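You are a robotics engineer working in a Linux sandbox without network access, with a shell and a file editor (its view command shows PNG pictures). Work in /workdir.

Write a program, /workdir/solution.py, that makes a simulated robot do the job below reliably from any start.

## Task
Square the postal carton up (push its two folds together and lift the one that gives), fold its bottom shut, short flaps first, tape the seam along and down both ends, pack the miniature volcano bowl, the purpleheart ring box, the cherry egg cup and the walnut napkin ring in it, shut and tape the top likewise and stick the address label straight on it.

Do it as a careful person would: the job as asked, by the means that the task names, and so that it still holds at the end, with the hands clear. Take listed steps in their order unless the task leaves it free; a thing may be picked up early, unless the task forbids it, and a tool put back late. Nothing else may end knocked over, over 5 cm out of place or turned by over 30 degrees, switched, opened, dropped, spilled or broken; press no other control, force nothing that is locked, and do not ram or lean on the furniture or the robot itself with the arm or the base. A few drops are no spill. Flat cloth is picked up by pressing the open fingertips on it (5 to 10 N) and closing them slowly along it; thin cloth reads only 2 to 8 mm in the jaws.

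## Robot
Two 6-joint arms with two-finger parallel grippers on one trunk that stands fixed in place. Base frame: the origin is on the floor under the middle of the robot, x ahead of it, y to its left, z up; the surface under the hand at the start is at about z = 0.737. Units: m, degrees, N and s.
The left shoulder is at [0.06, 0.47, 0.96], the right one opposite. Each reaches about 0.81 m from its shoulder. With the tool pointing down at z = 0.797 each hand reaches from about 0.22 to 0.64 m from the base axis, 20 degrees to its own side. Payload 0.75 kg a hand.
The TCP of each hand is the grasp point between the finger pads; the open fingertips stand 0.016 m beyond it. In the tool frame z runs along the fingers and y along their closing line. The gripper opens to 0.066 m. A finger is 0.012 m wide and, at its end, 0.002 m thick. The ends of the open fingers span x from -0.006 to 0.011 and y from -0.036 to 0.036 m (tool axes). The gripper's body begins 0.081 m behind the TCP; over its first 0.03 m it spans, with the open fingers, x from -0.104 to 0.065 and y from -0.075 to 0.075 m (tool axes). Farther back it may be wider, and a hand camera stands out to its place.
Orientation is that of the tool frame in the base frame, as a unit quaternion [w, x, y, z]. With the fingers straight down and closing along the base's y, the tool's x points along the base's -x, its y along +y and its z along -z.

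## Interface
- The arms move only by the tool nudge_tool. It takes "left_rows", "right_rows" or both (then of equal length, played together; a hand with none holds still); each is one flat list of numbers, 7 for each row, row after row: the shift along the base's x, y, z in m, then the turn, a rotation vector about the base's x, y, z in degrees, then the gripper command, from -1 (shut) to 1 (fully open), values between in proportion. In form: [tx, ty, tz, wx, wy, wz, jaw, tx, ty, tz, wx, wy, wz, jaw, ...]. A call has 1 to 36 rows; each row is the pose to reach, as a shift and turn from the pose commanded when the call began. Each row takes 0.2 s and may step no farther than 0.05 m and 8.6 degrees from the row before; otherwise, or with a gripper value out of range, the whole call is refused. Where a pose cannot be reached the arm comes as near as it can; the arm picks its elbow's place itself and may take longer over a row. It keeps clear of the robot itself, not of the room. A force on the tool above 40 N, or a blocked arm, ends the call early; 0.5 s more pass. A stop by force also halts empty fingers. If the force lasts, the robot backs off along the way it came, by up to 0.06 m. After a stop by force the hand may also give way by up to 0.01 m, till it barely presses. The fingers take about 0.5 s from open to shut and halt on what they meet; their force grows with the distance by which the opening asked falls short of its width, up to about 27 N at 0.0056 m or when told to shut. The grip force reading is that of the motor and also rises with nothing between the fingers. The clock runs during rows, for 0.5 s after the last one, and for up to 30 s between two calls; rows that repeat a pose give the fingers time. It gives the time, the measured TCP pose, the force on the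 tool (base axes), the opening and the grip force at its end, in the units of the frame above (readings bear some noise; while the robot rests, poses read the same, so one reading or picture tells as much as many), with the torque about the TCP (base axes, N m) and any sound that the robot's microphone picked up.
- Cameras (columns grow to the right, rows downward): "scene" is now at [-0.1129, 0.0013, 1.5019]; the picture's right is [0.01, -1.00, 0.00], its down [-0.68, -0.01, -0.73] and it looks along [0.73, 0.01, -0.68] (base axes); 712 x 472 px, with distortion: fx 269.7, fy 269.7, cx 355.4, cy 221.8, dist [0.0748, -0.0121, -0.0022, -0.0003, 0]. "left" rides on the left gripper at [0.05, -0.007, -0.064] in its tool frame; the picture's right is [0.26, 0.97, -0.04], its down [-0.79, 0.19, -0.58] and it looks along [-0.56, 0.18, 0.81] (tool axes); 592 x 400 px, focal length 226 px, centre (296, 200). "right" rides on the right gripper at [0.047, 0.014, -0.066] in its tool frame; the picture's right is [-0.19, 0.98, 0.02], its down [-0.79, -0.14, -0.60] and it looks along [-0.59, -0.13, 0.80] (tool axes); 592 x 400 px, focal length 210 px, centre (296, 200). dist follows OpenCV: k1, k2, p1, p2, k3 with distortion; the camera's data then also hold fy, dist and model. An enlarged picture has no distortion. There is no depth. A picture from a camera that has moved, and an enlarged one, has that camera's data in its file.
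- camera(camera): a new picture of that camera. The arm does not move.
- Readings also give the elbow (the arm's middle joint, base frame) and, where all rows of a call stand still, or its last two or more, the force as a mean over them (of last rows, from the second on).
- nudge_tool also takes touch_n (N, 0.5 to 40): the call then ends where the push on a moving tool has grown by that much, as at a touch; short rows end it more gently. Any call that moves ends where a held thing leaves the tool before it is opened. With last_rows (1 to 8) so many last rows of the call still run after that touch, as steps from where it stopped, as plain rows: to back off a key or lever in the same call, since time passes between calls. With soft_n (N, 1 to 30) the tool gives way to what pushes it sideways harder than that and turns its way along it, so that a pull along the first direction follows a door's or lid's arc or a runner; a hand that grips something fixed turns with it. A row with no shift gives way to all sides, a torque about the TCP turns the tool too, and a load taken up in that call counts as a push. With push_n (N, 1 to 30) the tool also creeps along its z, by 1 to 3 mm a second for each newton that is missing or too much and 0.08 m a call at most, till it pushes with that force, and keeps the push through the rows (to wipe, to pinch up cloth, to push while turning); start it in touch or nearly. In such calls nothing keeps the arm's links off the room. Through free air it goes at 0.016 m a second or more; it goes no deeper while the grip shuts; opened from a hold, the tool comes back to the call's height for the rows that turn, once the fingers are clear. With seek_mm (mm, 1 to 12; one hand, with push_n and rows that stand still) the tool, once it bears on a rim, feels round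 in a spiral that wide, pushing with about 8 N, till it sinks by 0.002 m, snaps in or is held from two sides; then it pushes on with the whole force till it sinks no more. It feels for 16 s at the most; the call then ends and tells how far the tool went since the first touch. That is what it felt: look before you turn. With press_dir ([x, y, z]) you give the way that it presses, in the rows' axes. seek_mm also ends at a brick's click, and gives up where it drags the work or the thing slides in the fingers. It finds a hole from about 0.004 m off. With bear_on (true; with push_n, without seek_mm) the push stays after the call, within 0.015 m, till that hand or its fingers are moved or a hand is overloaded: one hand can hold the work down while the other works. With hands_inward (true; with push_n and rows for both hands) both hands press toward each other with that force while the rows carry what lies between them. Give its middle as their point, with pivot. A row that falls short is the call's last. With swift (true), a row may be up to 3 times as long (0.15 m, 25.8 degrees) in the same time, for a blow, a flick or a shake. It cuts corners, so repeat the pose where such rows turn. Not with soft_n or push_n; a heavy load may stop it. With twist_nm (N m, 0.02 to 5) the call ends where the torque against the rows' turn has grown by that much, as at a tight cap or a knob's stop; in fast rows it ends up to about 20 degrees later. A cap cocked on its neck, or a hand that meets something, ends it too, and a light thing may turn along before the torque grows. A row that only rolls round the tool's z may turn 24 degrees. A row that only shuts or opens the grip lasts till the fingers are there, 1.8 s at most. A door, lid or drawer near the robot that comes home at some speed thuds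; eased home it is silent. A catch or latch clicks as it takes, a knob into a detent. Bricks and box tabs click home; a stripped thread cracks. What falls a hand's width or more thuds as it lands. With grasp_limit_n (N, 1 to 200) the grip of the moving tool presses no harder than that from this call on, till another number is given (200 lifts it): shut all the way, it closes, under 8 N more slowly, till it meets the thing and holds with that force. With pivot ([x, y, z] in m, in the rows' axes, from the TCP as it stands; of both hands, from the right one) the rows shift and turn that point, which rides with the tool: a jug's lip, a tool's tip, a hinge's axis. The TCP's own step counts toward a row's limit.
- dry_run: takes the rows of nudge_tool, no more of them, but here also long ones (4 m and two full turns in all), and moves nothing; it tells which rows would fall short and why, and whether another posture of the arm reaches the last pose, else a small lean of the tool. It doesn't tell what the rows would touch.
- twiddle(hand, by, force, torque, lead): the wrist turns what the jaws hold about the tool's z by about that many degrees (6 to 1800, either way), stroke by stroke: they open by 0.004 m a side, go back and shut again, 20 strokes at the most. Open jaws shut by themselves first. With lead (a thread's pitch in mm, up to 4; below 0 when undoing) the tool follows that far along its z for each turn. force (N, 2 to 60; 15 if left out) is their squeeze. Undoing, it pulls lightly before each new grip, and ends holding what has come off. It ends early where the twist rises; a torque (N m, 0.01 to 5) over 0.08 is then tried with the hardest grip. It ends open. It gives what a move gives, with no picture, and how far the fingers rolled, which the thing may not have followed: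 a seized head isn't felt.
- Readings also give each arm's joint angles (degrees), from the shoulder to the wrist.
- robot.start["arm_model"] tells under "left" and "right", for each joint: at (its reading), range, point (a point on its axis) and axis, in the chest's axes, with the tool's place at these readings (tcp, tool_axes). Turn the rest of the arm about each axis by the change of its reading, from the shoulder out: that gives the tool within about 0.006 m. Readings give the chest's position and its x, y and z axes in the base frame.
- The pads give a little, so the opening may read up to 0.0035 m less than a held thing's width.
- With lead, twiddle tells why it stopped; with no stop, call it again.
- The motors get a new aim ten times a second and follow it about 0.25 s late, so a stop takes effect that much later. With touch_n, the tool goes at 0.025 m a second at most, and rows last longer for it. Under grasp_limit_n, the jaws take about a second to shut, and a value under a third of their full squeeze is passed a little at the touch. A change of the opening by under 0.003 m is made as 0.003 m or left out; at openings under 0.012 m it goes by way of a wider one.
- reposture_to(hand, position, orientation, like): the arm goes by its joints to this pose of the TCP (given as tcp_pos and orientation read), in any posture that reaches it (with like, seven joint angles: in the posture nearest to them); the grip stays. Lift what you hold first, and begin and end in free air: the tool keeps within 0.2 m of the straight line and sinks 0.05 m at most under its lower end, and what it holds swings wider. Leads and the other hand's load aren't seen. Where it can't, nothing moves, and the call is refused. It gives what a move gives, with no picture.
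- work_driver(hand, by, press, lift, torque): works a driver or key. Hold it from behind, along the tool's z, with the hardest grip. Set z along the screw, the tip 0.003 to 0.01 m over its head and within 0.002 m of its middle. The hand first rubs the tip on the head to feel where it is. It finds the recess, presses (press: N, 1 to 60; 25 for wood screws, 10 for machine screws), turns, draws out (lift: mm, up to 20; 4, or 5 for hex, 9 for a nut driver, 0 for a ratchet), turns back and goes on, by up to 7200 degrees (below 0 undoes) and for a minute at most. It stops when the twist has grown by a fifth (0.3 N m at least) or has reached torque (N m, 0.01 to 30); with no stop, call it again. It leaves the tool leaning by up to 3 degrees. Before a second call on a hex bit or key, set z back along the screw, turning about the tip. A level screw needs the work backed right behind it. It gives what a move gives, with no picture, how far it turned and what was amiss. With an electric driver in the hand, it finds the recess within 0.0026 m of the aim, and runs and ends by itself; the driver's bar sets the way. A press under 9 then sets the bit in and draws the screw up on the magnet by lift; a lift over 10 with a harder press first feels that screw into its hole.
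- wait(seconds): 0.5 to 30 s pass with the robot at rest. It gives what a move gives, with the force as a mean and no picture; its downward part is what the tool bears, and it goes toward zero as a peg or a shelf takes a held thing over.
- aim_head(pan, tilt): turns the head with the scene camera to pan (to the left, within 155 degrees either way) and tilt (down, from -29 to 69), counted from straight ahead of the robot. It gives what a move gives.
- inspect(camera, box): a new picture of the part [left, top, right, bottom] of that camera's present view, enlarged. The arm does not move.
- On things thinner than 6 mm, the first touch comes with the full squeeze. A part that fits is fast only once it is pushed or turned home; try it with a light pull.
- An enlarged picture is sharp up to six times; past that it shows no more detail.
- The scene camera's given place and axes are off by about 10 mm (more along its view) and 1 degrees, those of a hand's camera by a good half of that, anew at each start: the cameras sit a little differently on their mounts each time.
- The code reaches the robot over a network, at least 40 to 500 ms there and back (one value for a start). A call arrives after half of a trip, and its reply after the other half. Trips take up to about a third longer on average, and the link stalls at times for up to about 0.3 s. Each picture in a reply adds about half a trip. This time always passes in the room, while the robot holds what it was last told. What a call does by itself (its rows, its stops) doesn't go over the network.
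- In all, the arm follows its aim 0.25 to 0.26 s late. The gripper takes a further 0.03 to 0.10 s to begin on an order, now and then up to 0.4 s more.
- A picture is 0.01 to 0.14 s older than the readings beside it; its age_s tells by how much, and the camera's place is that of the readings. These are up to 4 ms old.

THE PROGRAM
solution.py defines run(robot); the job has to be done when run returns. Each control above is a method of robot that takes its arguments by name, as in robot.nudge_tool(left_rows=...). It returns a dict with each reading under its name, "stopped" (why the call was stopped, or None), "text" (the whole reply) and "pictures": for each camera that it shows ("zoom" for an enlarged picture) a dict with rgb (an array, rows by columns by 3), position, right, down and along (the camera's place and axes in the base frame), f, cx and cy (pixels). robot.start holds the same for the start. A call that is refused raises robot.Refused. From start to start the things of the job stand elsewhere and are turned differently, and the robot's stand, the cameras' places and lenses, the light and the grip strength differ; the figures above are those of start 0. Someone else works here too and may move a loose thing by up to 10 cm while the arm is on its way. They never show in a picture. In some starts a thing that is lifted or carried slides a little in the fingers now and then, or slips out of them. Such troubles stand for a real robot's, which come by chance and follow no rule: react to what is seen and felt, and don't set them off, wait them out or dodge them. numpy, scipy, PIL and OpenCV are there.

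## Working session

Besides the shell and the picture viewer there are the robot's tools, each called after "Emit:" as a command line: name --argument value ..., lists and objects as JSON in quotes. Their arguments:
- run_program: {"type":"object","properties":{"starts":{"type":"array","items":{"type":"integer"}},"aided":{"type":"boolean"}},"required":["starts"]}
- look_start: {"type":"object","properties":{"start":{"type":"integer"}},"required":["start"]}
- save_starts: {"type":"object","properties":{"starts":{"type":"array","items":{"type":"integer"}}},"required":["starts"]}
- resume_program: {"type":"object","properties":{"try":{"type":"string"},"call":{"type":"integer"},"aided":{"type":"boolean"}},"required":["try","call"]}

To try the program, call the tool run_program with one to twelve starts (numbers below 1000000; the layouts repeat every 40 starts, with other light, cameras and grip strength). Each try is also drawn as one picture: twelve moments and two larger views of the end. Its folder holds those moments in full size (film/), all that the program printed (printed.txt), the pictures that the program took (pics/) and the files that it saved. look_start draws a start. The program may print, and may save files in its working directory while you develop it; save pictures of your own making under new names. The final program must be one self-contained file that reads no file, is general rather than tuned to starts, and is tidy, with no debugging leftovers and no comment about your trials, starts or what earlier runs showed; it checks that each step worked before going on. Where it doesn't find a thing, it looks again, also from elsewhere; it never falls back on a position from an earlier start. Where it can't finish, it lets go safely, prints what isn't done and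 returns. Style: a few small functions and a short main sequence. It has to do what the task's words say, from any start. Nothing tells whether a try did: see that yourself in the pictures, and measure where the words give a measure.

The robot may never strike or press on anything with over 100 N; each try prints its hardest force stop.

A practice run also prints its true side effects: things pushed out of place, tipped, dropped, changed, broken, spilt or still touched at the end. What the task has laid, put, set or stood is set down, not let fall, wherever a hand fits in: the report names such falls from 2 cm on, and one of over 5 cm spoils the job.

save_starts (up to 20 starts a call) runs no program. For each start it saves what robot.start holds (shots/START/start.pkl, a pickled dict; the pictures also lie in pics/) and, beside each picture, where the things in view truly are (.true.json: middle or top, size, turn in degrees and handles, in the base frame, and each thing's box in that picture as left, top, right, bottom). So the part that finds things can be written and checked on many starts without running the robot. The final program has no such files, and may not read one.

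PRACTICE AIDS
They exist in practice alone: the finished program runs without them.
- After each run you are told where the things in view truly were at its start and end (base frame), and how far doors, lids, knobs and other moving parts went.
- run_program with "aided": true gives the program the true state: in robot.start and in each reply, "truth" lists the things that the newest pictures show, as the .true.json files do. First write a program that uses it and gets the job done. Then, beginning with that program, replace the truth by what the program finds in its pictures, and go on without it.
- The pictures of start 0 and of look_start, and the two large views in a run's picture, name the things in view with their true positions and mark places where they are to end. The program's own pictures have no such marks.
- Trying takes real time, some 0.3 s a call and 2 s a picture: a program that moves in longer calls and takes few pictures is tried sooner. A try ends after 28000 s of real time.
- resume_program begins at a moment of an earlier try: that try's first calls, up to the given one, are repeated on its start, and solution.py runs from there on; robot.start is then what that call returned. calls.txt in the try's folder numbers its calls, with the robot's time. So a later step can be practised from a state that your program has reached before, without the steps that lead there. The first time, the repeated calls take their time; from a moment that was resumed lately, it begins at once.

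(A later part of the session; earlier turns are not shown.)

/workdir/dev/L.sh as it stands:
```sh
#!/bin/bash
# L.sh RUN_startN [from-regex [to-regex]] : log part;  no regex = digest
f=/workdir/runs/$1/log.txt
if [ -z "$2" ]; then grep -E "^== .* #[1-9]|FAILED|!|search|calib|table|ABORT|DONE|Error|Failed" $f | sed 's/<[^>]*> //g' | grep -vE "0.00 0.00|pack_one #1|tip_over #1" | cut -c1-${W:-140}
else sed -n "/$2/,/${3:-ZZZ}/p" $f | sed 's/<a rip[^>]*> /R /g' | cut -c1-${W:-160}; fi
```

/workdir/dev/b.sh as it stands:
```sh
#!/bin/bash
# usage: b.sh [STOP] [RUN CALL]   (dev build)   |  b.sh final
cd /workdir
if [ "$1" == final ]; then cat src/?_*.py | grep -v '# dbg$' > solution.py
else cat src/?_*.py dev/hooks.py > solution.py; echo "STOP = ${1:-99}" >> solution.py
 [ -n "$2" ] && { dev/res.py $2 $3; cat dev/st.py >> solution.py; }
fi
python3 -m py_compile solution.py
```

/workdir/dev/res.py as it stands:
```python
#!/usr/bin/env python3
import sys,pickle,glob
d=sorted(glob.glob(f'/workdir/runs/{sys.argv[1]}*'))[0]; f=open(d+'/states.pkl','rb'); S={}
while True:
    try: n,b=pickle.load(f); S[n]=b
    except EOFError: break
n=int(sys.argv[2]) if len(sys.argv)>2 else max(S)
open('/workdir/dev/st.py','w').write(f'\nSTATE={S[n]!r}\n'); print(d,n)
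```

```bash
cd /workdir && cat src/g_tape.py src/h_label.py
```

```text
ROLLER, NOSE, GRIP = np.array([[0.141, -0.05, 0.029], [0.153, -0.05, 0], [-0.05, -0.017, 0.023]])
GUN = Tool(np.array([0.142, 0.036, 0.136]), np.array([0.085, -0.02, 0.085]), 4.4)
DROOP = turn((4, 1, 2.5), -4.8) @ turn(Y, -48) @ turn(X, 180)
HELD = Pose(GUN.tip - DROOP @ ROLLER, DROOP)


def on_gun(gun, droop, slip=0.0):
    """The right hand on the handle of the tape gun, which has its nose on the table and droops by an angle."""
    return Pose(gun.p + gun.R @ (NOSE + turn(Y, droop) @ (GRIP - slip * X - NOSE)), tool_axes(-Z, gun.R[:, 0]), SHUT)


def wrist_within(arm, pose, sign):
    """The pose with the wrist rolled one way round, and short of its stop."""
    q = arm.angles(pose)
    if q is None:
        raise Failed("the tape gun is out of reach")
    sign = sign or np.sign(q[6])
    q[6] = sign * min(sign * q[6] % 360, 173)
    return pose._replace(R=arm.pose(q).R), sign


def gun_way(arm, gun, slip=0.0):
    """The hand lifts the handle, and the gun droops in the fingers until the handle rests against the hand."""
    sign = wrist_within(arm, on_gun(gun, 0), 0)[1]
    way = [wrist_within(arm, on_gun(gun, droop, slip), sign)[0] for droop in (0, 12, 24, 36, 48)]
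    return way + [above(way[-1], 0.04), above(way[0], 0.3)]


def take_gun(g):
    gun = g.see("tape gun").pose
    if norm(gun.p - g.gun_home.p) > 0.04 and not g.gun_out:
        g.gun_home = gun
    way, arm = gun_way(g.right, gun), g.right
    g.approach("tape gun", right=above(way[0], 0.15)._replace(jaw=OPEN))
    arm.move(above(way[0], 0.045)._replace(jaw=0.6), free=True)
    arm.move(way[0]._replace(jaw=0.6), way[0], step=0.012, hold=3, grasp_limit_n=10)
    check_grip(arm, "tape gun", 0.012)
    arm.tool, g.gun_out = GUN, True
    arm.move(*way[1:6], step=0.015, hold=5)
    arm.move(*way[5:], step=0.02, grasp_limit_n=200)
    g.swing(*PARK)


def put_gun(g):
    way, arm = gun_way(g.right, g.gun_home, 0.012)[::-1], g.right
    arm.move(PARK[1]._replace(jaw=SHUT))
    arm.swing(way[0])
    arm.move(*way[1:3], step=0.02)
    arm.tool = FINGERS
    arm.move(*way[3:], step=0.012, grasp_limit_n=10)
    arm.move(way[-1]._replace(jaw=0.6), hold=2, grasp_limit_n=200)
    arm.move(above(arm.goal, 0.15))
    g.gun_out = False
    note(g, 'gun back', 'tape gun')  # dbg


def tidy_up(g):
    if g.gun_out:
        take_gun(g)
        put_gun(g)


def on_lid(box, along, across, force=0.0):
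    """Both left fingers on the shut flaps, so far toward the robot and to the right."""
    return tip_at(box.lid - along * box.seam - across * box.left + 0.006 * Z, tool_axes(slope(-box.left, -30), -Z), 0.6, -force * Z)


def see_shut(g, flaps):
    match, thing = g.look_closely("carton", [as_thing(g.carton._replace(flaps=flaps), g.table)])
    seen(g, 'carton', thing, match)  # dbg
    return as_carton(thing)


def hold_flaps(g):
    """Lay the left fingers across both long flaps, at the near end of the seam."""
    on = partial(on_lid, g.carton, 0.065)
    g.left.swing(above(on(0.03), 0.085))
    g.left.move(above(on(0.03), 0.06), free=True)
    g.left.move(above(on(0.03), 0.035), on(0.014, 8), on(0.014, 12), step=0.008)
    box = see_shut(g, 4 * [88])
    if min(box.flaps[::2]) < 72:
        raise Failed("the long flaps did not stay down")
    g.hoped, g.carton = [box._replace(flaps=g.carton.flaps)], box._replace(flaps=LEVEL)


def hold_box(g):
    """Move the left fingers to the left flap, clear of the tape."""
    on = partial(on_lid, g.carton, 0.015, -0.056)
    g.left.move(above(g.left.goal, 0.02), above(on(), 0.018), step=0.015, free=True)
    g.left.move(on(), on(13), step=0.008)


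class Taping:
    """Steers the roller of the held gun by sight. Places are (toward the robot, right, up) from the middle of the lid."""

    def __init__(self, g):
        self.g, self.arm, self.held, self.error = g, g.right, HELD, np.zeros(6)
        self.match, self.error = self.find(g.look(corners(self.model(*self.error)), 0.05))
        note_gun(self, self.match, True)  # dbg
        if self.match < 0.15 or norm(self.error[3:]) > 20:
            raise Failed("the tape gun hangs askew")
        self.adopt()
        hold_flaps(g)
        self.box = g.carton

    def find(self, shot, hiders=()):
        return fit(shot, self.model, np.zeros(6), (0.003, 0.003, 0.003, 8, 8, 8), (16, 8, 4, 2, 1), hiders)

    def adopt(self):
        """Take the way in which the gun was last seen to sit in the hand as given."""
        gun, arm = self.gun(self.error), self.arm
        self.held, self.error, self.fix = Pose((gun.p - arm.p) @ arm.R, arm.R.T @ gun.R), np.zeros(6), np.zeros(3)
        arm.tool = GUN._replace(tip=self.held.p + self.held.R @ ROLLER)

    def gun(self, error):
        """The gun's pose, if the hand is off by a shift and the gun has turned in it about its own axes."""
        R = self.arm.R @ Rot.from_rotvec(self.held.R @ np.radians(error[3:])).as_matrix()
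        return Pose(self.arm.p + error[:3] + R @ self.held.p, R @ self.held.R)

    def model(self, *error):
        return placed(rigid_shape("tape gun"), self.gun(error))

    def sight(self):
        """Look where the box is, and at which place the roller."""
        g, box = self.g, as_thing(self.g.carton, self.g.table)
        shot, hiders = g.look(corners([*self.model(*self.error), *box.parts[::3]]), 0.025), [corners(box.parts)]
        found = [fit(shot, self.model, guess, (0.002, 0.002, 0.002, 5, 5, 2.5), hiders=hiders) for guess in (self.error, np.zeros(6))]
        match, self.error = best_of(found if best_of(found)[0] > 0.7 * self.match else [*found, self.find(shot, hiders)])
        x, y, yaw = fit(shot, lambda *place: box.model(*place, *box.place[3:]), box.place[:3], (0.004, 0.004, 2), hiders=self.model(*self.error))[1]
        g.carton, gun = g.carton._replace(centre=np.array([x, y, g.carton.centre[2]]), yaw=yaw), self.gun(self.error)
        note_gun(self, match, False)  # dbg
        if match < 0.5 * self.match or norm(g.carton.centre - self.box.centre) > 0.02:
            raise Failed("the tape gun or the box gave way")
        return (gun.p + gun.R @ ROLLER - g.carton.lid) @ axes(-g.carton.seam)

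    def pose(self, place, tilt, push=NO_PUSH):
        """The hand's pose for a place of the roller. The gun leans toward the robot by the tilt, as far as the arm allows."""
        B = axes(-self.g.carton.seam)
        R = B @ turn(Y, tilt) @ np.column_stack([-Z, -X, Y]) @ turn(Y, max(0, tilt - 10) / 15) @ self.held.R.T
        pose = Pose(self.g.carton.lid + B @ (place + self.fix) - R @ self.arm.tool.tip, R, SHUT, B @ push)
        return pose if 20 < tilt < 60 or ease(self.arm, [pose]) > 0.6 else self.pose(place, tilt + np.sign(40 - tilt), push)

    def go(self, *steps, step=0.006):
        self.arm.move(*(self.pose(*s) for s in steps), step=step)

    def correct(self, place, normal=NO_PUSH, gain=1.0):
        """Look how far the roller is from a place, and allow for that from now on.

        Along a normal it is the push that counts, and behind the box only the way to the side can be seen."""
        arm, miss = self.arm, (self.sight() - place) * (Y if max(place[::2]) < 0 else 1)
        lag = (arm.p - arm.goal.p + (arm.R - arm.goal.R) @ arm.tool.tip) @ axes(-self.g.carton.seam)
        self.fix += gain * (normal * ((lag + miss) @ normal) - miss)
        log('miss', fmt(miss * 1000), 'lag', fmt(lag * 1000), 'fix', fmt(self.fix * 1000))  # dbg
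        if np.abs(self.fix).max() > 0.07:
            raise Failed("the tape gun does not follow the seam")
        return miss

    def aim(self, place, tilt):
        """Take the roller to a place in free air."""
        for _ in range(3):
            if norm(self.error[3:]) > 9:
                log('  adopt', fmt(self.error[3:]))  # dbg
                self.adopt()
            self.go((place, tilt), step=0.015)
            if norm(self.correct(place, gain=0.8) / (2, 1, 2)) < 0.004:
                break

    def set_on(self, place, tilt, normal, drift):
        """Bring the roller up to the card, so far aside as it drifts when it is pressed on."""
        self.aim(place + 0.018 * normal, tilt)
        self.fix[1] -= drift
        self.go((place, tilt))

    def roll(self, start, end, tilt, normal, force, stride):
        """Press the roller on and roll it in strides. Where it strays or sticks it is set on anew, since dragging would twist the gun."""
        places, way, k, drift = np.linspace(start, end, int(np.ceil(norm(end - start) / stride)) + 1), unit(end - start), 0, 0.0
        for _ in range(7):
            self.set_on(places[k] - (0.008 * way if k else 0), tilt, normal, drift)
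            free, first = self.fix + drift * Y, k
            for k in range(first, len(places)):
                self.go((places[k], tilt, force * (0.2 * way - normal)))
                miss = self.correct(places[k], normal, 0.7)
                astray = abs(miss[1]) > 0.006 or miss @ way < -0.012
                if astray:
                    break
            self.arm.move(shifted(self.arm.goal, axes(-self.g.carton.seam) @ normal * 0.012)._replace(push=NO_PUSH), step=0.006)
            self.fix += normal * ((free - self.fix) @ normal) if not astray else free - self.fix
            if not astray:
                return
            k, drift = max(k - 1, 0), drift + np.clip(0.7 * miss[1], -0.004, 0.004) * (k == first)
        raise Failed("the tape gun does not follow the seam")


def tape(g):
    """Hold the long flaps down, roll tape up the far end, along the seam and down the near end, and cut it there."""
    def at(along, height):
        return np.array([along, 0.003 if along < 0 else 0.0015 if height > 0 else -0.0015, height])
    take_gun(g)
    t, end = Taping(g), LONG / 2 + BOARD + 0.012
    t.go((at(-0.14, 0.03) + 0.14 * Y, 6), step=0.02)
    t.aim(at(-0.14, 0.025), 6)
    t.roll(at(-end, -0.048), at(-end, -0.006), 6, -X, 4.5, 0.021)
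    t.go((at(-end - 0.015, 0.028), 6))
    t.roll(at(-0.095, 0.012), at(-0.01, 0.012), 6, Z, 6.5, 0.03)
    hold_box(g)
    t.roll(at(-0.02, 0.012), at(0.098, 0.012), 6, Z, 6.5, 0.03)
    t.go((at(0.1, 0.026), 15), (at(0.11, 0.03), 60), (at(end + 0.025, 0.026), 84), step=0.012)
    g.left.move(g.left.goal._replace(push=g.left.goal.push - 4 * g.carton.seam))
    t.roll(at(end, -0.014), at(end, -0.052), 84, X, 5, 0.022)
    t.go((at(end, -0.052), 59, -2 * X), (at(end, -0.052), 44, -2 * X), (at(end - 0.005, -0.052), 33, -2 * X))
    t.go((at(0.16, -0.05), 30), (at(0.16, 0.08), 30), step=0.015)
    g.left.move(g.left.goal._replace(push=-10 * Z), above(g.left.goal))
    put_gun(g)


def covered(shot, box, start, end, slack):
    """Whether a strip that is more orange than the card runs all the way between two places of the box, give or take some sideways."""
    line = box.lid + np.linspace(start, end, 12) @ [box.seam, Z]

    def orange(*offsets):
        return sample(shot.tone, shot.pixel(line[:, None] + np.outer(offsets, box.left))).mean(1) @ (0, 1, 1)
    marks = max((orange(c - 0.014, c - 0.008, c + 0.008, c + 0.014) - orange(c - 0.045, c - 0.035, c + 0.035, c + 0.045)
                 for c in np.linspace(-slack, slack, 9)), key=np.mean)
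    log('  covered', fmt(marks * 100))  # dbg
    return np.sort(marks)[1] > 0.15


def taped(g):
    """Look at the seam and the near end with the head, and at the far end with the right hand's camera."""
    box, end = see_shut(g, LEVEL), LONG / 2 + BOARD
    shot = g.look(corners(g.things["carton"].parts[::3]), 0.02)
    if not (covered(shot, box, (0.098, 0), (-0.098, 0), 0.005) & covered(shot, box, (-end, -0.008), (-end, -0.045), 0.005)):
        return False
    g.carton = box
    centre_box(g)
    box, side = g.carton, heading(g.carton.yaw - 35)
    g.right.swing(Pose(box.lid + end * box.seam + 0.055 * side + 0.04 * Z, tool_axes(slope(box.left, -78), side), OPEN))
    shot = g.look(box.lid + end * box.seam - 0.03 * Z, 0.09, "right")
    g.swing(*PARK)
    return covered(shot, box, (end, -0.018), (end, -0.036), 0.02)


NIP, BESIDE = 0.014, 0.032


def on_label(label, yaw, pitch, jaw, back=0.0):
    """The left fingers, one over the other, at the near edge of the label, or so far back from there."""
    along = label.R @ heading(yaw)
    return tip_at(label.p - (LABEL[0] / 2 - NIP) * label.R[:, 0] - back * along, tool_axes(slope(along, -pitch), np.cross(along, Z)), jaw)


def label_place(box):
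    return Pose(box.lid + BESIDE * box.left + 0.001 * Z, axes(box.seam))


def see_label(g, length=LABEL[0]):
    """The match and the pose of the label, of which so long a part, from its far edge on, lies on the lid."""
    box, place = g.carton, label_place(g.carton)
    guess = Thing(lambda: [block((LABEL[0] - length) / 2 * X, np.diag([length, *LABEL[1:]]))], place.p[2], (*place.p[:2], box.yaw), (0.008, 0.008, 5))
    shot = g.look(place.p, 0.1)
    shot.keep_white()
    match, found = fit(shot, guess.model, guess.place, guess.spread, (16, 8, 4, 2, 1))
    seen(g, 'label', guess._replace(place=found), match)  # dbg
    return match, guess._replace(place=found).pose


def take_label(g):
    """Pinch the label where it stands out from the feeder and peel it off; gives the angle at which the hand holds it."""
    label, solids = above(g.see("label feeder").pose, FEEDER), g.solids("label feeder")

    def mark(yaw):
        poses = on_label(label, yaw, 18, 0, 0.05), on_label(label, yaw, 18, 0)
        return min(0.8, ease(g.left, poses, solids), ease(g.left, [on_label(label_place(g.carton), yaw, 27, SHUT)])) - abs(yaw) / 100
    yaw = max(range(-25, 26, 5), key=mark)
    log('  label yaw', yaw, round(mark(yaw), 2))  # dbg
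    on = partial(on_label, label, yaw, 18)
    g.approach("label feeder", above(on(0, 0.05), 0.1))
    g.left.move(on(0, 0.05), on(0, 0.025), step=0.02, free=True)
    g.left.move(on(0), above(on(SHUT), 0.003), step=0.008, hold=3)
    note(g, 'pinch', 'label')  # dbg
    g.left.move(*(above(on(SHUT, 0.3 * up), up) for up in (0.01, 0.1)), step=0.006)
    note(g, 'lifted', 'label')  # dbg
    return yaw


def dab(g, label, along, force, up=0.0):
    return tip_at(label.p + along * label.R[:, 0] + up * Z, tool_axes(slope(g.carton.seam, -75), -g.carton.seam), 0.2, -force * Z)


def lay_label(g):
    """Lay the label beside the seam, set it straight by sight, and pin it with the right hand while the left lets go."""
    yaw, place = take_label(g), label_place(g.carton)
    on = partial(on_label, place, yaw)
    g.left.move(above(on(18, SHUT), 0.1), step=0.02, free=True)
    g.left.move(above(on(18, SHUT), 0.04), above(on(22, SHUT), 0.02), step=0.006)
    for _ in range(4):
        match, label = see_label(g, 0.06)
        if match < 0.2:
            raise Failed("the label is not in the hand")
        if norm(label.p - place.p) < 0.004 and norm(rotvec(label.R @ place.R.T)) < 1.5:
            break
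        on = partial(on_label, moved(on.args[0], place.R @ label.R.T, label.p, place.p), yaw)
        g.left.move(above(on(22, SHUT), 0.035), above(on(22, SHUT), 0.02), step=0.004)
    g.left.move(above(on(27, SHUT), 0.009), step=0.004)
    g.right.swing(dab(g, label, 0.04, 0, 0.1))
    g.right.move(dab(g, label, 0.04, 0, 0.02), free=True)
    g.right.move(dab(g, label, 0.04, 0), dab(g, label, 0.04, 7), step=0.006)
    note(g, 'pinned', 'label')  # dbg
    g.left.move(g.left.goal._replace(jaw=-0.8), hold=2)
    g.left.move(above(on(27, -0.8, 0.04), 0.011), step=0.004)
    g.left.move(above(shifted(on(27, -0.8, 0.06), 0.14 * g.carton.left)))
    g.right.move(above(g.right.goal))


def press_label(g):
    """Dab the label on all along; wiping would drag the box."""
    on = partial(dab, g, see_label(g)[1])
    g.right.swing(on(0.049, 0, 0.08))
    for along in np.linspace(0.049, -0.049, 7):
        g.right.move(on(along, 0, 0.012), free=True)
        g.right.move(on(along, 0), *3 * [on(along, 7)], on(along, 0, 0.012), step=0.006)
    g.right.move(above(g.right.goal))
    g.pressed = True


def labelled(g):
    match, label = see_label(g)
    return g.pressed and match > 0.3 and abs(label.R[:, 0] @ g.carton.left) < 0.09
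```

```bash
cd /workdir && dev/b.sh 13 089_start11 569
```

```text
/workdir/runs/089_start11 569
```

Emit:
resume_program --try "089_start11" --call 569 --aided true

```text
start 11: the program ran to its end; ended at 1141 s after 19 calls; force stops 0; side effects: none; picture: runs/090_start11/film.png
truly, at the start (base frame, m): miniature volcano bowl middle [0.407, 0.194, 0.75], turned -32.0 degrees; postal carton inside top [0.457, -0.085, 0.818], turned -111.0 degrees; purpleheart ring box middle [0.321, -0.002, 0.759], turned 169.0 degrees; cherry egg cup middle [0.407, 0.093, 0.759], turned -57.0 degrees; walnut napkin ring middle [0.47, 0.09, 0.755], turned -8.0 degrees; address label middle [0.586, 0.148, 0.815], turned -89.0 degrees; postal carton back bottom flap middle [0.363, -0.21, 0.751], turned to 0.0 degrees (shut 90.0, open 0.0); postal carton back wall middle [0.446, -0.241, 0.751], turned to 178.0 degrees (shut 90.0, open 0.0); postal carton front bottom flap middle [0.416, -0.07, 0.742], turned to 0.0 degrees (shut 90.0, open 0.0); postal carton left bottom flap middle [0.43, -0.043, 0.748], turned to 0.0 degrees (shut 90.0, open 0.0); jaw screw middle [0.384, 0.27, 0.774], turned -166.0 degrees; postal carton left wall middle [0.509, -0.073, 0.748], turned to 2.0 degrees (shut 90.0, open 0.0); postal carton back top flap middle [0.529, -0.272, 0.751], turned to 0.0 degrees (shut 90.0, open 0.0); postal carton front top flap middle [0.582, -0.132, 0.742], turned to 0.0 degrees (shut 90.0, open 0.0); postal carton left top flap middle [0.589, -0.102, 0.748], turned to 0.0 degrees (shut 90.0, open 0.0); screw rack middle [0.473, 0.292, 0.758], turned -76.0 degrees
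truly, at the end (base frame, m): postal carton middle [0.443, -0.056, 0.792], turned -20.0 degrees; miniature volcano bowl middle [0.386, -0.083, 0.757], turned -80.0 degrees; postal carton inside top [0.417, -0.128, 0.748], turned -20.0 degrees; purpleheart ring box middle [0.455, -0.185, 0.767], turned 90.0 degrees; cherry egg cup middle [0.405, -0.149, 0.763], turned 81.0 degrees; walnut napkin ring middle [0.445, -0.102, 0.761], turned -37.0 degrees; address label middle [0.586, 0.148, 0.815], turned -89.0 degrees; dovetail jaw middle [0.336, 0.55, 0.753], turned -9.0 degrees; jaw screw middle [0.384, 0.27, 0.774], turned -166.0 degrees; dovetail jaw middle [0.328, 0.625, 0.753], turned 121.0 degrees; dovetail jaw middle [0.403, 0.631, 0.753], turned 147.0 degrees; red hex key middle [0.571, 0.315, 0.797], turned -76.0 degrees; screw rack middle [0.473, 0.292, 0.758], turned -76.0 degrees; postal carton back top flap middle [0.407, -0.174, 0.866], turned to 52.4 degrees (shut 90.0, open 0.0); red tape gun middle [0.552, -0.415, 0.769], turned -8.0 degrees; postal carton back wall middle [0.397, -0.203, 0.792], turned to 92.6 degrees (shut 90.0, open 0.0)
truly, parts that move: postal carton back bottom flap turns from 90 (shut) to 0 (open) degrees: 0 at the start, -6.8 to 90.4 on the way, 90.1 at the end; postal carton back wall turns from 90 (shut) to 0 (open) degrees: 178 at the start, 45 to 178 on the way, 92.6 at the end; postal carton front bottom flap turns from 90 (shut) to 0 (open) degrees: 0 at the start, -1.3 to 90.4 on the way, 90.1 at the end; postal carton left bottom flap turns from 90 (shut) to 0 (open) degrees: 0 at the start, 0 to 156.5 on the way, 89.8 at the end; postal carton left wall turns from 90 (shut) to 0 (open) degrees: 2 at the start, 2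 to 135 on the way, 87.4 at the end; postal carton back top flap turns from 90 (shut) to 0 (open) degrees: 0 at the start, -43.4 to 90.3 on the way, 52.4 at the end; postal carton front top flap turns from 90 (shut) to 0 (open) degrees: 0 at the start, -31.9 to 90.3 on the way, 53.2 at the end; postal carton left top flap turns from 90 (shut) to 0 (open) degrees: 0 at the start, 0 to 146.9 on the way, 88.8 at the end
```

```bash
cd /workdir && dev/L.sh 090_start11 "== 12" | head; dev/b.sh && echo "MAXTRY = 4" >> solution.py
```

```text
== 12 fold_long_flaps #0 call 569 t 1077 cpu 1
  !! centre box 42 54 -22 0
  571 carton 0.32 442 -71 -22 87 49 91 -2 90 | e -6 -0 yaw -22 tilt 90 a 87 bb90 bf90 tb-3 tf50 tl90 tr89
  575 tipped: 444 -55 792 yaw -20 tilt 90 a 87 bb90 bf90 bl90 tb-3 tf49 tl89 tr85 | l 9 9 -4 F -2 4 -1 g 53 | r -2 -1 -4 F 2 1 -4 g 53
  578 carton 0.45 414 -129 -21 87 48 86 -0 88 | e -7 -1 yaw -20 tilt 90 a 87 tb-3
  585 long: 444 -57 792 yaw -20 tilt 90 a 87 bb90 bf90 bl90 tb90 tf90 tl90 tr90 | l -2 -1 0 F -1 -0 15 g 66 | r 0 2 2 F -0 -1 12 g 66
  588 carton 0.41 414 -129 -20 87 54 90 54 88 | e -6 0 yaw -20 tilt 90 a 87 tb52
== 13 run #0 call 588 t 1140 cpu 7
DONE
```

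Emit:
run_program --starts '[40,41,43,45,49,53,54,17,18,19,20,21]' --aided true

```text
start 40: the program ran to its end; ended at 1252 s after 730 calls; force stops 0; side effects: none; picture: runs/091_start40/film.png
truly, at the start (base frame, m): postal carton middle [0.467, -0.113, 0.739], turned -94.0 degrees; miniature volcano bowl middle [0.357, 0.158, 0.747], turned 10.0 degrees; postal carton inside top [0.423, -0.11, 0.816], turned -94.0 degrees; purpleheart ring box middle [0.351, 0.088, 0.756], turned 14.0 degrees; cherry egg cup middle [0.471, 0.106, 0.757], turned 139.0 degrees; walnut napkin ring middle [0.294, -0.045, 0.753], turned 65.0 degrees; address label middle [0.606, 0.053, 0.812], turned -82.0 degrees; jaw screw middle [0.467, 0.237, 0.771], turned 157.0 degrees; postal carton left bottom flap middle [0.384, -0.078, 0.745], turned to 0.0 degrees (shut 90.0, open 0.0); postal carton front bottom flap middle [0.379, -0.107, 0.739], turned to 0.0 degrees (shut 90.0, open 0.0); jaw screw middle [0.509, 0.219, 0.771], turned 157.0 degrees; postal carton back bottom flap middle [0.369, -0.257, 0.748], turned to 0.0 degrees (shut 90.0, open 0.0); red hex key middle [0.601, 0.179, 0.794], turned -113.0 degrees; screw rack middle [0.509, 0.219, 0.756], turned -113.0 degrees; postal carton left wall middle [0.469, -0.083, 0.745], turned to 2.0 degrees (shut 90.0, open 0.0); postal carton back wall middle [0.458, -0.263, 0.748], turned to 178.0 degrees (shut 90.0, open 0.0)
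truly, at the end (base frame, m): postal carton middle [0.433, -0.023, 0.79], turned -17.0 degrees; miniature volcano bowl middle [0.375, -0.053, 0.755], turned 110.0 degrees; postal carton inside top [0.41, -0.096, 0.745], turned -17.0 degrees; purpleheart ring box middle [0.438, -0.07, 0.762], turned -14.0 degrees; cherry egg cup middle [0.393, -0.12, 0.762], turned -81.0 degrees; walnut napkin ring middle [0.451, -0.145, 0.76], turned -51.0 degrees; address label middle [0.421, -0.069, 0.842], turned -106.0 degrees; dovetail jaw middle [0.39, 0.498, 0.751], turned -13.0 degrees; dovetail jaw middle [0.344, 0.587, 0.751], turned 70.0 degrees; red tape gun middle [0.442, -0.452, 0.766], turned 4.0 degrees; dovetail jaw middle [0.489, 0.602, 0.751], turned 145.0 degrees; screw rack middle [0.509, 0.219, 0.756], turned -113.0 degrees; postal carton back top flap middle [0.402, -0.134, 0.84], turned to 90.2 degrees (shut 90.0, open 0.0); postal carton back wall middle [0.391, -0.171, 0.79], turned to 91.4 degrees (shut 90.0, open 0.0); postal carton right top flap middle [0.477, -0.118, 0.836], turned to 90.0 degrees (shut 90.0, open 0.0)
truly, parts that move: postal carton left bottom flap turns from 90 (shut) to 0 (open) degrees: 0 at the start, 0 to 154.2 on the way, 89.7 at the end; postal carton front bottom flap turns from 90 (shut) to 0 (open) degrees: 0 at the start, -1.4 to 90.5 on the way, 90 at the end; postal carton back bottom flap turns from 90 (shut) to 0 (open) degrees: 0 at the start, -9.3 to 90.5 on the way, 90 at the end; postal carton left wall turns from 90 (shut) to 0 (open) degrees: 2 at the start, 2 to 135 on the way, 88.6 at the end; postal carton back wall turns from 90 (shut) to 0 (open) degrees: 178 at the start, 45 to 178 on the way, 91.4 at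 the end; postal carton right bottom flap turns from 90 (shut) to 0 (open) degrees: -0 at the start, -0 to 156.4 on the way, 89.7 at the end; postal carton left top flap turns from 90 (shut) to 0 (open) degrees: 0 at the start, -0.1 to 151.9 on the way, 90 at the end; postal carton front top flap turns from 90 (shut) to 0 (open) degrees: 0 at the start, -34.5 to 90.3 on the way, 90.3 at the end

start 41: the program ran to its end; ended at 550 s after 312 calls; force stops 0; side effects: none; picture: runs/091_start41/film.png
truly, at the start (base frame, m): postal carton middle [0.474, -0.066, 0.744], turned -71.0 degrees; miniature volcano bowl middle [0.3, 0.241, 0.752], turned -43.0 degrees; postal carton inside top [0.432, -0.081, 0.821], turned -71.0 degrees; purpleheart ring box middle [0.323, 0.156, 0.764], turned -64.0 degrees; cherry egg cup middle [0.391, 0.23, 0.762], turned -84.0 degrees; walnut napkin ring middle [0.425, 0.111, 0.758], turned -93.0 degrees; address label middle [0.563, 0.174, 0.818], turned -98.0 degrees; red hex key middle [0.541, 0.32, 0.799], turned -100.0 degrees; jaw screw middle [0.397, 0.346, 0.776], turned 170.0 degrees; jaw screw middle [0.443, 0.338, 0.776], turned 170.0 degrees; jaw screw middle [0.352, 0.354, 0.776], turned 170.0 degrees; jaw screw middle [0.488, 0.329, 0.776], turned 170.0 degrees; screw rack middle [0.443, 0.338, 0.761], turned -100.0 degrees; label feeder middle [0.589, 0.171, 0.78], turned -98.0 degrees; postal carton left bottom flap middle [0.384, -0.066, 0.751], turned to 0.0 degrees (shut 90.0, open 0.0); postal carton front bottom flap middle [0.39, -0.096, 0.744], turned to 0.0 degrees (shut 90.0, open 0.0)
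truly, at the end (base frame, m): postal carton middle [0.373, 0.152, 0.744], turned -85.0 degrees; miniature volcano bowl middle [0.299, 0.296, 0.752], turned -28.0 degrees; postal carton inside top [0.328, 0.148, 0.821], turned -85.0 degrees; purpleheart ring box middle [0.435, 0.313, 0.764], turned -74.0 degrees; cherry egg cup middle [0.393, 0.31, 0.762], turned -87.0 degrees; walnut napkin ring middle [0.349, 0.313, 0.758], turned -28.0 degrees; address label middle [0.563, 0.174, 0.818], turned -98.0 degrees; jaw screw middle [0.359, 0.391, 0.776], turned 163.0 degrees; jaw screw middle [0.403, 0.377, 0.776], turned 162.0 degrees; jaw screw middle [0.446, 0.363, 0.776], turned 162.0 degrees; dovetail jaw middle [0.319, 0.596, 0.756], turned 93.0 degrees; dovetail jaw middle [0.415, 0.542, 0.756], turned 11.0 degrees; red hex key middle [0.542, 0.336, 0.8], turned -108.0 degrees; screw rack middle [0.446, 0.364, 0.761], turned -108.0 degrees; jaw screw middle [0.49, 0.349, 0.776], turned 162.0 degrees; dovetail jaw middle [0.443, 0.669, 0.756], turned 93.0 degrees
truly, parts that move: postal carton left bottom flap turns from 90 (shut) to 0 (open) degrees: 0 at the start, 0 to 0 on the way, -0 at the end; postal carton front bottom flap turns from 90 (shut) to 0 (open) degrees: 0 at the start, 0 to 0.1 on the way, 0.1 at the end; postal carton left wall turns from 90 (shut) to 0 (open) degrees: 2 at the start, 2 to 87.2 on the way, 8.8 at the end; postal carton left top flap turns from 90 (shut) to 0 (open) degrees: 0 at the start, 0 to 2.8 on the way, 0.4 at the end; postal carton front top flap turns from 90 (shut) to 0 (open) degrees: 0 at the start, -0.2 to 0 on the way, 0 at the end; postal carton back wall turns from 90 (shut) to 0 (open) degrees: 178 at the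 start, 92.8 to 178 on the way, 171.2 at the end; postal carton back bottom flap turns from 90 (shut) to 0 (open) degrees: 0 at the start, 0 to 0.5 on the way, 0.5 at the end; postal carton back top flap turns from 90 (shut) to 0 (open) degrees: 0 at the start, 0 to 0 on the way, 0 at the end

start 43: the program ran to its end; ended at 1500 s after 780 calls; force stops 0; side effects: none; picture: runs/091_start43/film.png
truly, at the start (base frame, m): postal carton middle [0.425, -0.178, 0.744], turned -74.0 degrees; miniature volcano bowl middle [0.326, 0.137, 0.753], turned 116.0 degrees; postal carton inside top [0.382, -0.191, 0.821], turned -74.0 degrees; purpleheart ring box middle [0.481, 0.022, 0.762], turned -69.0 degrees; cherry egg cup middle [0.405, 0.125, 0.762], turned -72.0 degrees; walnut napkin ring middle [0.384, -0.013, 0.758], turned -74.0 degrees; address label middle [0.57, 0.014, 0.817], turned -90.0 degrees; postal carton left bottom flap middle [0.335, -0.173, 0.75], turned to 0.0 degrees (shut 90.0, open 0.0); postal carton left wall middle [0.416, -0.149, 0.75], turned to 2.0 degrees (shut 90.0, open 0.0); postal carton front bottom flap middle [0.339, -0.203, 0.744], turned to 0.0 degrees (shut 90.0, open 0.0); postal carton left top flap middle [0.498, -0.125, 0.75], turned to 0.0 degrees (shut 90.0, open 0.0); postal carton front top flap middle [0.51, -0.153, 0.744], turned to 0.0 degrees (shut 90.0, open 0.0); postal carton back bottom flap middle [0.382, -0.347, 0.753], turned to 0.0 degrees (shut 90.0, open 0.0); jaw screw middle [0.365, 0.219, 0.776], turned 173.0 degrees; postal carton back wall middle [0.467, -0.322, 0.753], turned to 178.0 degrees (shut 90.0, open 0.0); jaw screw middle [0.41, 0.213, 0.776], turned 173.0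 degrees
truly, at the end (base frame, m): postal carton middle [0.424, -0.038, 0.795], turned -18.0 degrees; miniature volcano bowl middle [0.363, -0.068, 0.76], turned 96.0 degrees; postal carton inside top [0.401, -0.111, 0.75], turned -18.0 degrees; purpleheart ring box middle [0.428, -0.083, 0.768], turned -59.0 degrees; cherry egg cup middle [0.381, -0.134, 0.768], turned 72.0 degrees; walnut napkin ring middle [0.44, -0.166, 0.765], turned -158.0 degrees; address label middle [0.41, -0.084, 0.847], turned -107.0 degrees; dovetail jaw middle [0.357, 0.405, 0.756], turned 26.0 degrees; dovetail jaw middle [0.352, 0.503, 0.756], turned 111.0 degrees; jaw screw middle [0.365, 0.219, 0.776], turned 173.0 degrees; red tape gun middle [0.374, -0.528, 0.771], turned 11.0 degrees; jaw screw middle [0.41, 0.213, 0.776], turned 173.0 degrees; dovetail jaw middle [0.55, 0.53, 0.756], turned 60.0 degrees; jaw screw middle [0.456, 0.207, 0.776], turned 173.0 degrees; screw rack middle [0.456, 0.207, 0.761], turned -97.0 degrees; jaw screw middle [0.502, 0.201, 0.776], turned 173.0 degrees
truly, parts that move: postal carton left bottom flap turns from 90 (shut) to 0 (open) degrees: 0 at the start, 0 to 154.3 on the way, 89.7 at the end; postal carton left wall turns from 90 (shut) to 0 (open) degrees: 2 at the start, 2 to 135 on the way, 88.6 at the end; postal carton front bottom flap turns from 90 (shut) to 0 (open) degrees: 0 at the start, -1.4 to 90.5 on the way, 90 at the end; postal carton left top flap turns from 90 (shut) to 0 (open) degrees: 0 at the start, 0 to 150.1 on the way, 90 at the end; postal carton front top flap turns from 90 (shut) to 0 (open) degrees: 0 at the start, -37.7 to 90.3 on the way, 90.3 at the end; postal carton back bottom flap turns from 90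 (shut) to 0 (open) degrees: 0 at the start, -9 to 90.5 on the way, 90 at the end; postal carton back wall turns from 90 (shut) to 0 (open) degrees: 178 at the start, 45 to 178 on the way, 91.4 at the end; postal carton back top flap turns from 90 (shut) to 0 (open) degrees: 0 at the start, -44 to 90.3 on the way, 90.2 at the end

start 45: the program ran to its end; ended at 1388 s after 683 calls; force stops 0; side effects: none; picture: runs/091_start45/film.png
truly, at the start (base frame, m): postal carton middle [0.396, -0.035, 0.734], turned -74.0 degrees; miniature volcano bowl middle [0.499, 0.179, 0.743], turned -91.0 degrees; postal carton inside top [0.353, -0.048, 0.81], turned -74.0 degrees; purpleheart ring box middle [0.402, 0.139, 0.753], turned 153.0 degrees; cherry egg cup middle [0.471, 0.268, 0.753], turned 171.0 degrees; walnut napkin ring middle [0.358, 0.233, 0.748], turned 145.0 degrees; address label middle [0.616, 0.198, 0.807], turned -100.0 degrees; postal carton front bottom flap middle [0.311, -0.06, 0.734], turned to 0.0 degrees (shut 90.0, open 0.0); postal carton left bottom flap middle [0.306, -0.03, 0.74], turned to 0.0 degrees (shut 90.0, open 0.0); postal carton left wall middle [0.388, -0.006, 0.74], turned to 2.0 degrees (shut 90.0, open 0.0); postal carton back bottom flap middle [0.354, -0.204, 0.743], turned to 0.0 degrees (shut 90.0, open 0.0); jaw screw middle [0.336, 0.339, 0.766], turned -164.0 degrees; postal carton back wall middle [0.439, -0.179, 0.743], turned to 178.0 degrees (shut 90.0, open 0.0); jaw screw middle [0.38, 0.352, 0.766], turned -164.0 degrees; jaw screw middle [0.424, 0.365, 0.766], turned -164.0 degrees; postal carton left top flap middle [0.469, 0.018, 0.74], turned to 0.0 degrees (shut 90.0, open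 0.0)
truly, at the end (base frame, m): postal carton middle [0.427, -0.025, 0.784], turned -21.0 degrees; miniature volcano bowl middle [0.37, -0.053, 0.75], turned -71.0 degrees; purpleheart ring box middle [0.426, -0.072, 0.759], turned 118.0 degrees; cherry egg cup middle [0.383, -0.118, 0.756], turned -33.0 degrees; walnut napkin ring middle [0.438, -0.147, 0.756], turned 4.0 degrees; address label middle [0.412, -0.07, 0.837], turned -109.0 degrees; jaw screw middle [0.336, 0.339, 0.766], turned -164.0 degrees; jaw screw middle [0.38, 0.352, 0.766], turned -164.0 degrees; jaw screw middle [0.424, 0.365, 0.766], turned -164.0 degrees; red hex key middle [0.52, 0.393, 0.789], turned -74.0 degrees; jaw screw middle [0.468, 0.378, 0.766], turned -164.0 degrees; screw rack middle [0.424, 0.365, 0.75], turned -74.0 degrees; dovetail jaw middle [0.428, 0.547, 0.745], turned -27.0 degrees; red tape gun middle [0.455, -0.355, 0.761], turned 7.0 degrees; dovetail jaw middle [0.492, 0.629, 0.745], turned 90.0 degrees; dovetail jaw middle [0.33, 0.723, 0.745], turned 30.0 degrees
truly, parts that move: postal carton front bottom flap turns from 90 (shut) to 0 (open) degrees: 0 at the start, -1.3 to 90.5 on the way, 90 at the end; postal carton left bottom flap turns from 90 (shut) to 0 (open) degrees: 0 at the start, 0 to 152.1 on the way, 89.7 at the end; postal carton left wall turns from 90 (shut) to 0 (open) degrees: 2 at the start, 2 to 135 on the way, 88.8 at the end; postal carton back bottom flap turns from 90 (shut) to 0 (open) degrees: 0 at the start, -11.2 to 90.5 on the way, 90 at the end; postal carton back wall turns from 90 (shut) to 0 (open) degrees: 178 at the start, 45 to 178 on the way, 91.2 at the end; postal carton left top flap turns from 90 (shut) to 0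 (open) degrees: 0 at the start, -0.2 to 149.1 on the way, 90 at the end; postal carton front top flap turns from 90 (shut) to 0 (open) degrees: 0 at the start, -37.6 to 90.3 on the way, 90.3 at the end; postal carton back top flap turns from 90 (shut) to 0 (open) degrees: 0 at the start, -43.6 to 90.3 on the way, 90.1 at the end

start 49: the program ran to its end; ended at 1369 s after 781 calls; force stops 0; side effects: none; picture: runs/091_start49/film.png
truly, at the start (base frame, m): postal carton middle [0.43, -0.087, 0.744], turned -97.0 degrees; miniature volcano bowl middle [0.298, 0.219, 0.753], turned 89.0 degrees; postal carton inside top [0.386, -0.082, 0.821], turned -97.0 degrees; purpleheart ring box middle [0.454, 0.182, 0.765], turned -179.0 degrees; cherry egg cup middle [0.286, 0.027, 0.762], turned -4.0 degrees; walnut napkin ring middle [0.372, 0.061, 0.758], turned 10.0 degrees; address label middle [0.554, 0.099, 0.818], turned -90.0 degrees; jaw screw middle [0.426, 0.323, 0.777], turned 165.0 degrees; red hex key middle [0.566, 0.284, 0.8], turned -106.0 degrees; jaw screw middle [0.47, 0.311, 0.777], turned 165.0 degrees; jaw screw middle [0.381, 0.335, 0.777], turned 165.0 degrees; jaw screw middle [0.514, 0.299, 0.777], turned 165.0 degrees; screw rack middle [0.47, 0.311, 0.761], turned -105.0 degrees; label feeder middle [0.58, 0.099, 0.78], turned -90.0 degrees; postal carton left bottom flap middle [0.349, -0.047, 0.751], turned to 0.0 degrees (shut 90.0, open 0.0); postal carton left wall middle [0.434, -0.058, 0.751], turned to 2.0 degrees (shut 90.0, open 0.0)
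truly, at the end (base frame, m): postal carton middle [0.424, -0.017, 0.795], turned -17.0 degrees; miniature volcano bowl middle [0.366, -0.045, 0.76], turned 110.0 degrees; postal carton inside top [0.401, -0.09, 0.75], turned -17.0 degrees; purpleheart ring box middle [0.425, -0.062, 0.77], turned 156.0 degrees; walnut napkin ring middle [0.438, -0.136, 0.765], turned -134.0 degrees; address label middle [0.415, -0.063, 0.847], turned -108.0 degrees; jaw screw middle [0.381, 0.335, 0.777], turned 165.0 degrees; dovetail jaw middle [0.299, 0.532, 0.756], turned 57.0 degrees; jaw screw middle [0.426, 0.323, 0.777], turned 165.0 degrees; jaw screw middle [0.47, 0.311, 0.777], turned 165.0 degrees; dovetail jaw middle [0.333, 0.63, 0.756], turned 74.0 degrees; screw rack middle [0.47, 0.311, 0.761], turned -105.0 degrees; red tape gun middle [0.466, -0.42, 0.772], turned 13.0 degrees; jaw screw middle [0.514, 0.299, 0.777], turned 165.0 degrees; red hex key middle [0.566, 0.284, 0.8], turned -106.0 degrees; dovetail jaw middle [0.44, 0.642, 0.756], turned 106.0 degrees
truly, parts that move: postal carton left bottom flap turns from 90 (shut) to 0 (open) degrees: 0 at the start, 0 to 157.1 on the way, 89.7 at the end; postal carton left wall turns from 90 (shut) to 0 (open) degrees: 2 at the start, 2 to 135 on the way, 88.6 at the end; postal carton front bottom flap turns from 90 (shut) to 0 (open) degrees: 0 at the start, -1.4 to 90.5 on the way, 90 at the end; postal carton left top flap turns from 90 (shut) to 0 (open) degrees: 0 at the start, -0.3 to 150 on the way, 90 at the end; postal carton front top flap turns from 90 (shut) to 0 (open) degrees: 0 at the start, -34.6 to 90.3 on the way, 90.3 at the end; postal carton back wall turns from 90 (shut) to 0 (open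) degrees: 178 at the start, 45 to 178 on the way, 91.4 at the end; postal carton back top flap turns from 90 (shut) to 0 (open) degrees: 0 at the start, -44.3 to 90.3 on the way, 90.2 at the end; postal carton back bottom flap turns from 90 (shut) to 0 (open) degrees: 0 at the start, -10.1 to 90.5 on the way, 90 at the end

start 53: the program ran to its end; ended at 1595 s after 757 calls; force stops 0; side effects: none; picture: runs/091_start53/film.png
truly, at the start (base frame, m): postal carton middle [0.37, -0.13, 0.74], turned -94.0 degrees; miniature volcano bowl middle [0.264, 0.101, 0.748], turned -169.0 degrees; postal carton inside top [0.325, -0.127, 0.816], turned -94.0 degrees; purpleheart ring box middle [0.643, -0.097, 0.757], turned 65.0 degrees; cherry egg cup middle [0.391, 0.122, 0.759], turned 98.0 degrees; walnut napkin ring middle [0.344, 0.066, 0.754], turned 83.0 degrees; address label middle [0.522, 0.084, 0.813], turned -81.0 degrees; postal carton back top flap middle [0.449, -0.285, 0.749], turned to 0.0 degrees (shut 90.0, open 0.0); postal carton back wall middle [0.36, -0.279, 0.749], turned to 178.0 degrees (shut 90.0, open 0.0); jaw screw middle [0.366, 0.217, 0.772], turned -169.0 degrees; postal carton front top flap middle [0.458, -0.135, 0.74], turned to 0.0 degrees (shut 90.0, open 0.0); jaw screw middle [0.411, 0.225, 0.772], turned -169.0 degrees; postal carton left top flap middle [0.456, -0.105, 0.746], turned to 0.0 degrees (shut 90.0, open 0.0); jaw screw middle [0.457, 0.234, 0.772], turned -169.0 degrees; postal carton back bottom flap middle [0.271, -0.273, 0.749], turned to 0.0 degrees (shut 90.0, open 0.0); postal carton left wall middle [0.372, -0.099, 0.746], turned to 2.0 degrees (shut 90.0, open 0.0)
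truly, at the end (base frame, m): postal carton middle [0.442, -0.039, 0.79], turned -17.0 degrees; miniature volcano bowl middle [0.385, -0.07, 0.755], turned -71.0 degrees; postal carton inside top [0.42, -0.112, 0.746], turned -17.0 degrees; cherry egg cup middle [0.401, -0.135, 0.762], turned -109.0 degrees; walnut napkin ring middle [0.457, -0.159, 0.761], turned -82.0 degrees; address label middle [0.431, -0.085, 0.843], turned -106.0 degrees; dovetail jaw middle [0.274, 0.473, 0.751], turned 9.0 degrees; dovetail jaw middle [0.302, 0.6, 0.751], turned 52.0 degrees; dovetail jaw middle [0.457, 0.549, 0.751], turned 81.0 degrees; jaw screw middle [0.366, 0.217, 0.772], turned -169.0 degrees; jaw screw middle [0.411, 0.225, 0.772], turned -169.0 degrees; jaw screw middle [0.457, 0.234, 0.772], turned -169.0 degrees; red tape gun middle [0.488, -0.475, 0.767], turned -42.0 degrees; red hex key middle [0.555, 0.252, 0.795], turned -79.0 degrees; screw rack middle [0.457, 0.234, 0.756], turned -79.0 degrees; postal carton back top flap middle [0.411, -0.15, 0.841], turned to 90.1 degrees (shut 90.0, open 0.0)
truly, parts that move: postal carton back top flap turns from 90 (shut) to 0 (open) degrees: 0 at the start, -46.5 to 90.3 on the way, 90.1 at the end; postal carton back wall turns from 90 (shut) to 0 (open) degrees: 178 at the start, 45 to 178 on the way, 91.1 at the end; postal carton front top flap turns from 90 (shut) to 0 (open) degrees: 0 at the start, -37.3 to 90.3 on the way, 90.3 at the end; postal carton left top flap turns from 90 (shut) to 0 (open) degrees: 0 at the start, 0 to 151.8 on the way, 90 at the end; postal carton back bottom flap turns from 90 (shut) to 0 (open) degrees: 0 at the start, -10.4 to 90.5 on the way, 90 at the end; postal carton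 left wall turns from 90 (shut) to 0 (open) degrees: 2 at the start, 2 to 135 on the way, 88.9 at the end; postal carton left bottom flap turns from 90 (shut) to 0 (open) degrees: 0 at the start, 0 to 150.9 on the way, 89.7 at the end; postal carton front bottom flap turns from 90 (shut) to 0 (open) degrees: 0 at the start, -1.4 to 90.5 on the way, 90 at the end

start 54: the program ran to its end; ended at 1499 s after 693 calls; force stops 0; side effects: none; picture: runs/091_start54/film.png
truly, at the start (base frame, m): postal carton middle [0.423, -0.08, 0.736], turned -85.0 degrees; miniature volcano bowl middle [0.333, 0.197, 0.744], turned -9.0 degrees; postal carton inside top [0.378, -0.083, 0.813], turned -85.0 degrees; purpleheart ring box middle [0.289, 0.101, 0.754], turned 87.0 degrees; cherry egg cup middle [0.36, 0.09, 0.755], turned -6.0 degrees; walnut napkin ring middle [0.437, 0.191, 0.75], turned -70.0 degrees; address label middle [0.605, 0.155, 0.809], turned -87.0 degrees; postal carton back bottom flap middle [0.347, -0.236, 0.745], turned to 0.0 degrees (shut 90.0, open 0.0); postal carton back wall middle [0.436, -0.229, 0.745], turned to 178.0 degrees (shut 90.0, open 0.0); postal carton front bottom flap middle [0.334, -0.087, 0.736], turned to 0.0 degrees (shut 90.0, open 0.0); postal carton left bottom flap middle [0.336, -0.057, 0.742], turned to 0.0 degrees (shut 90.0, open 0.0); red hex key middle [0.534, 0.286, 0.791], turned -107.0 degrees; postal carton left wall middle [0.42, -0.05, 0.742], turned to 2.0 degrees (shut 90.0, open 0.0); jaw screw middle [0.394, 0.329, 0.768], turned 163.0 degrees; jaw screw middle [0.35, 0.343, 0.768], turned 163.0 degrees; jaw screw middle [0.438, 0.315, 0.768], turned 163.0 degrees
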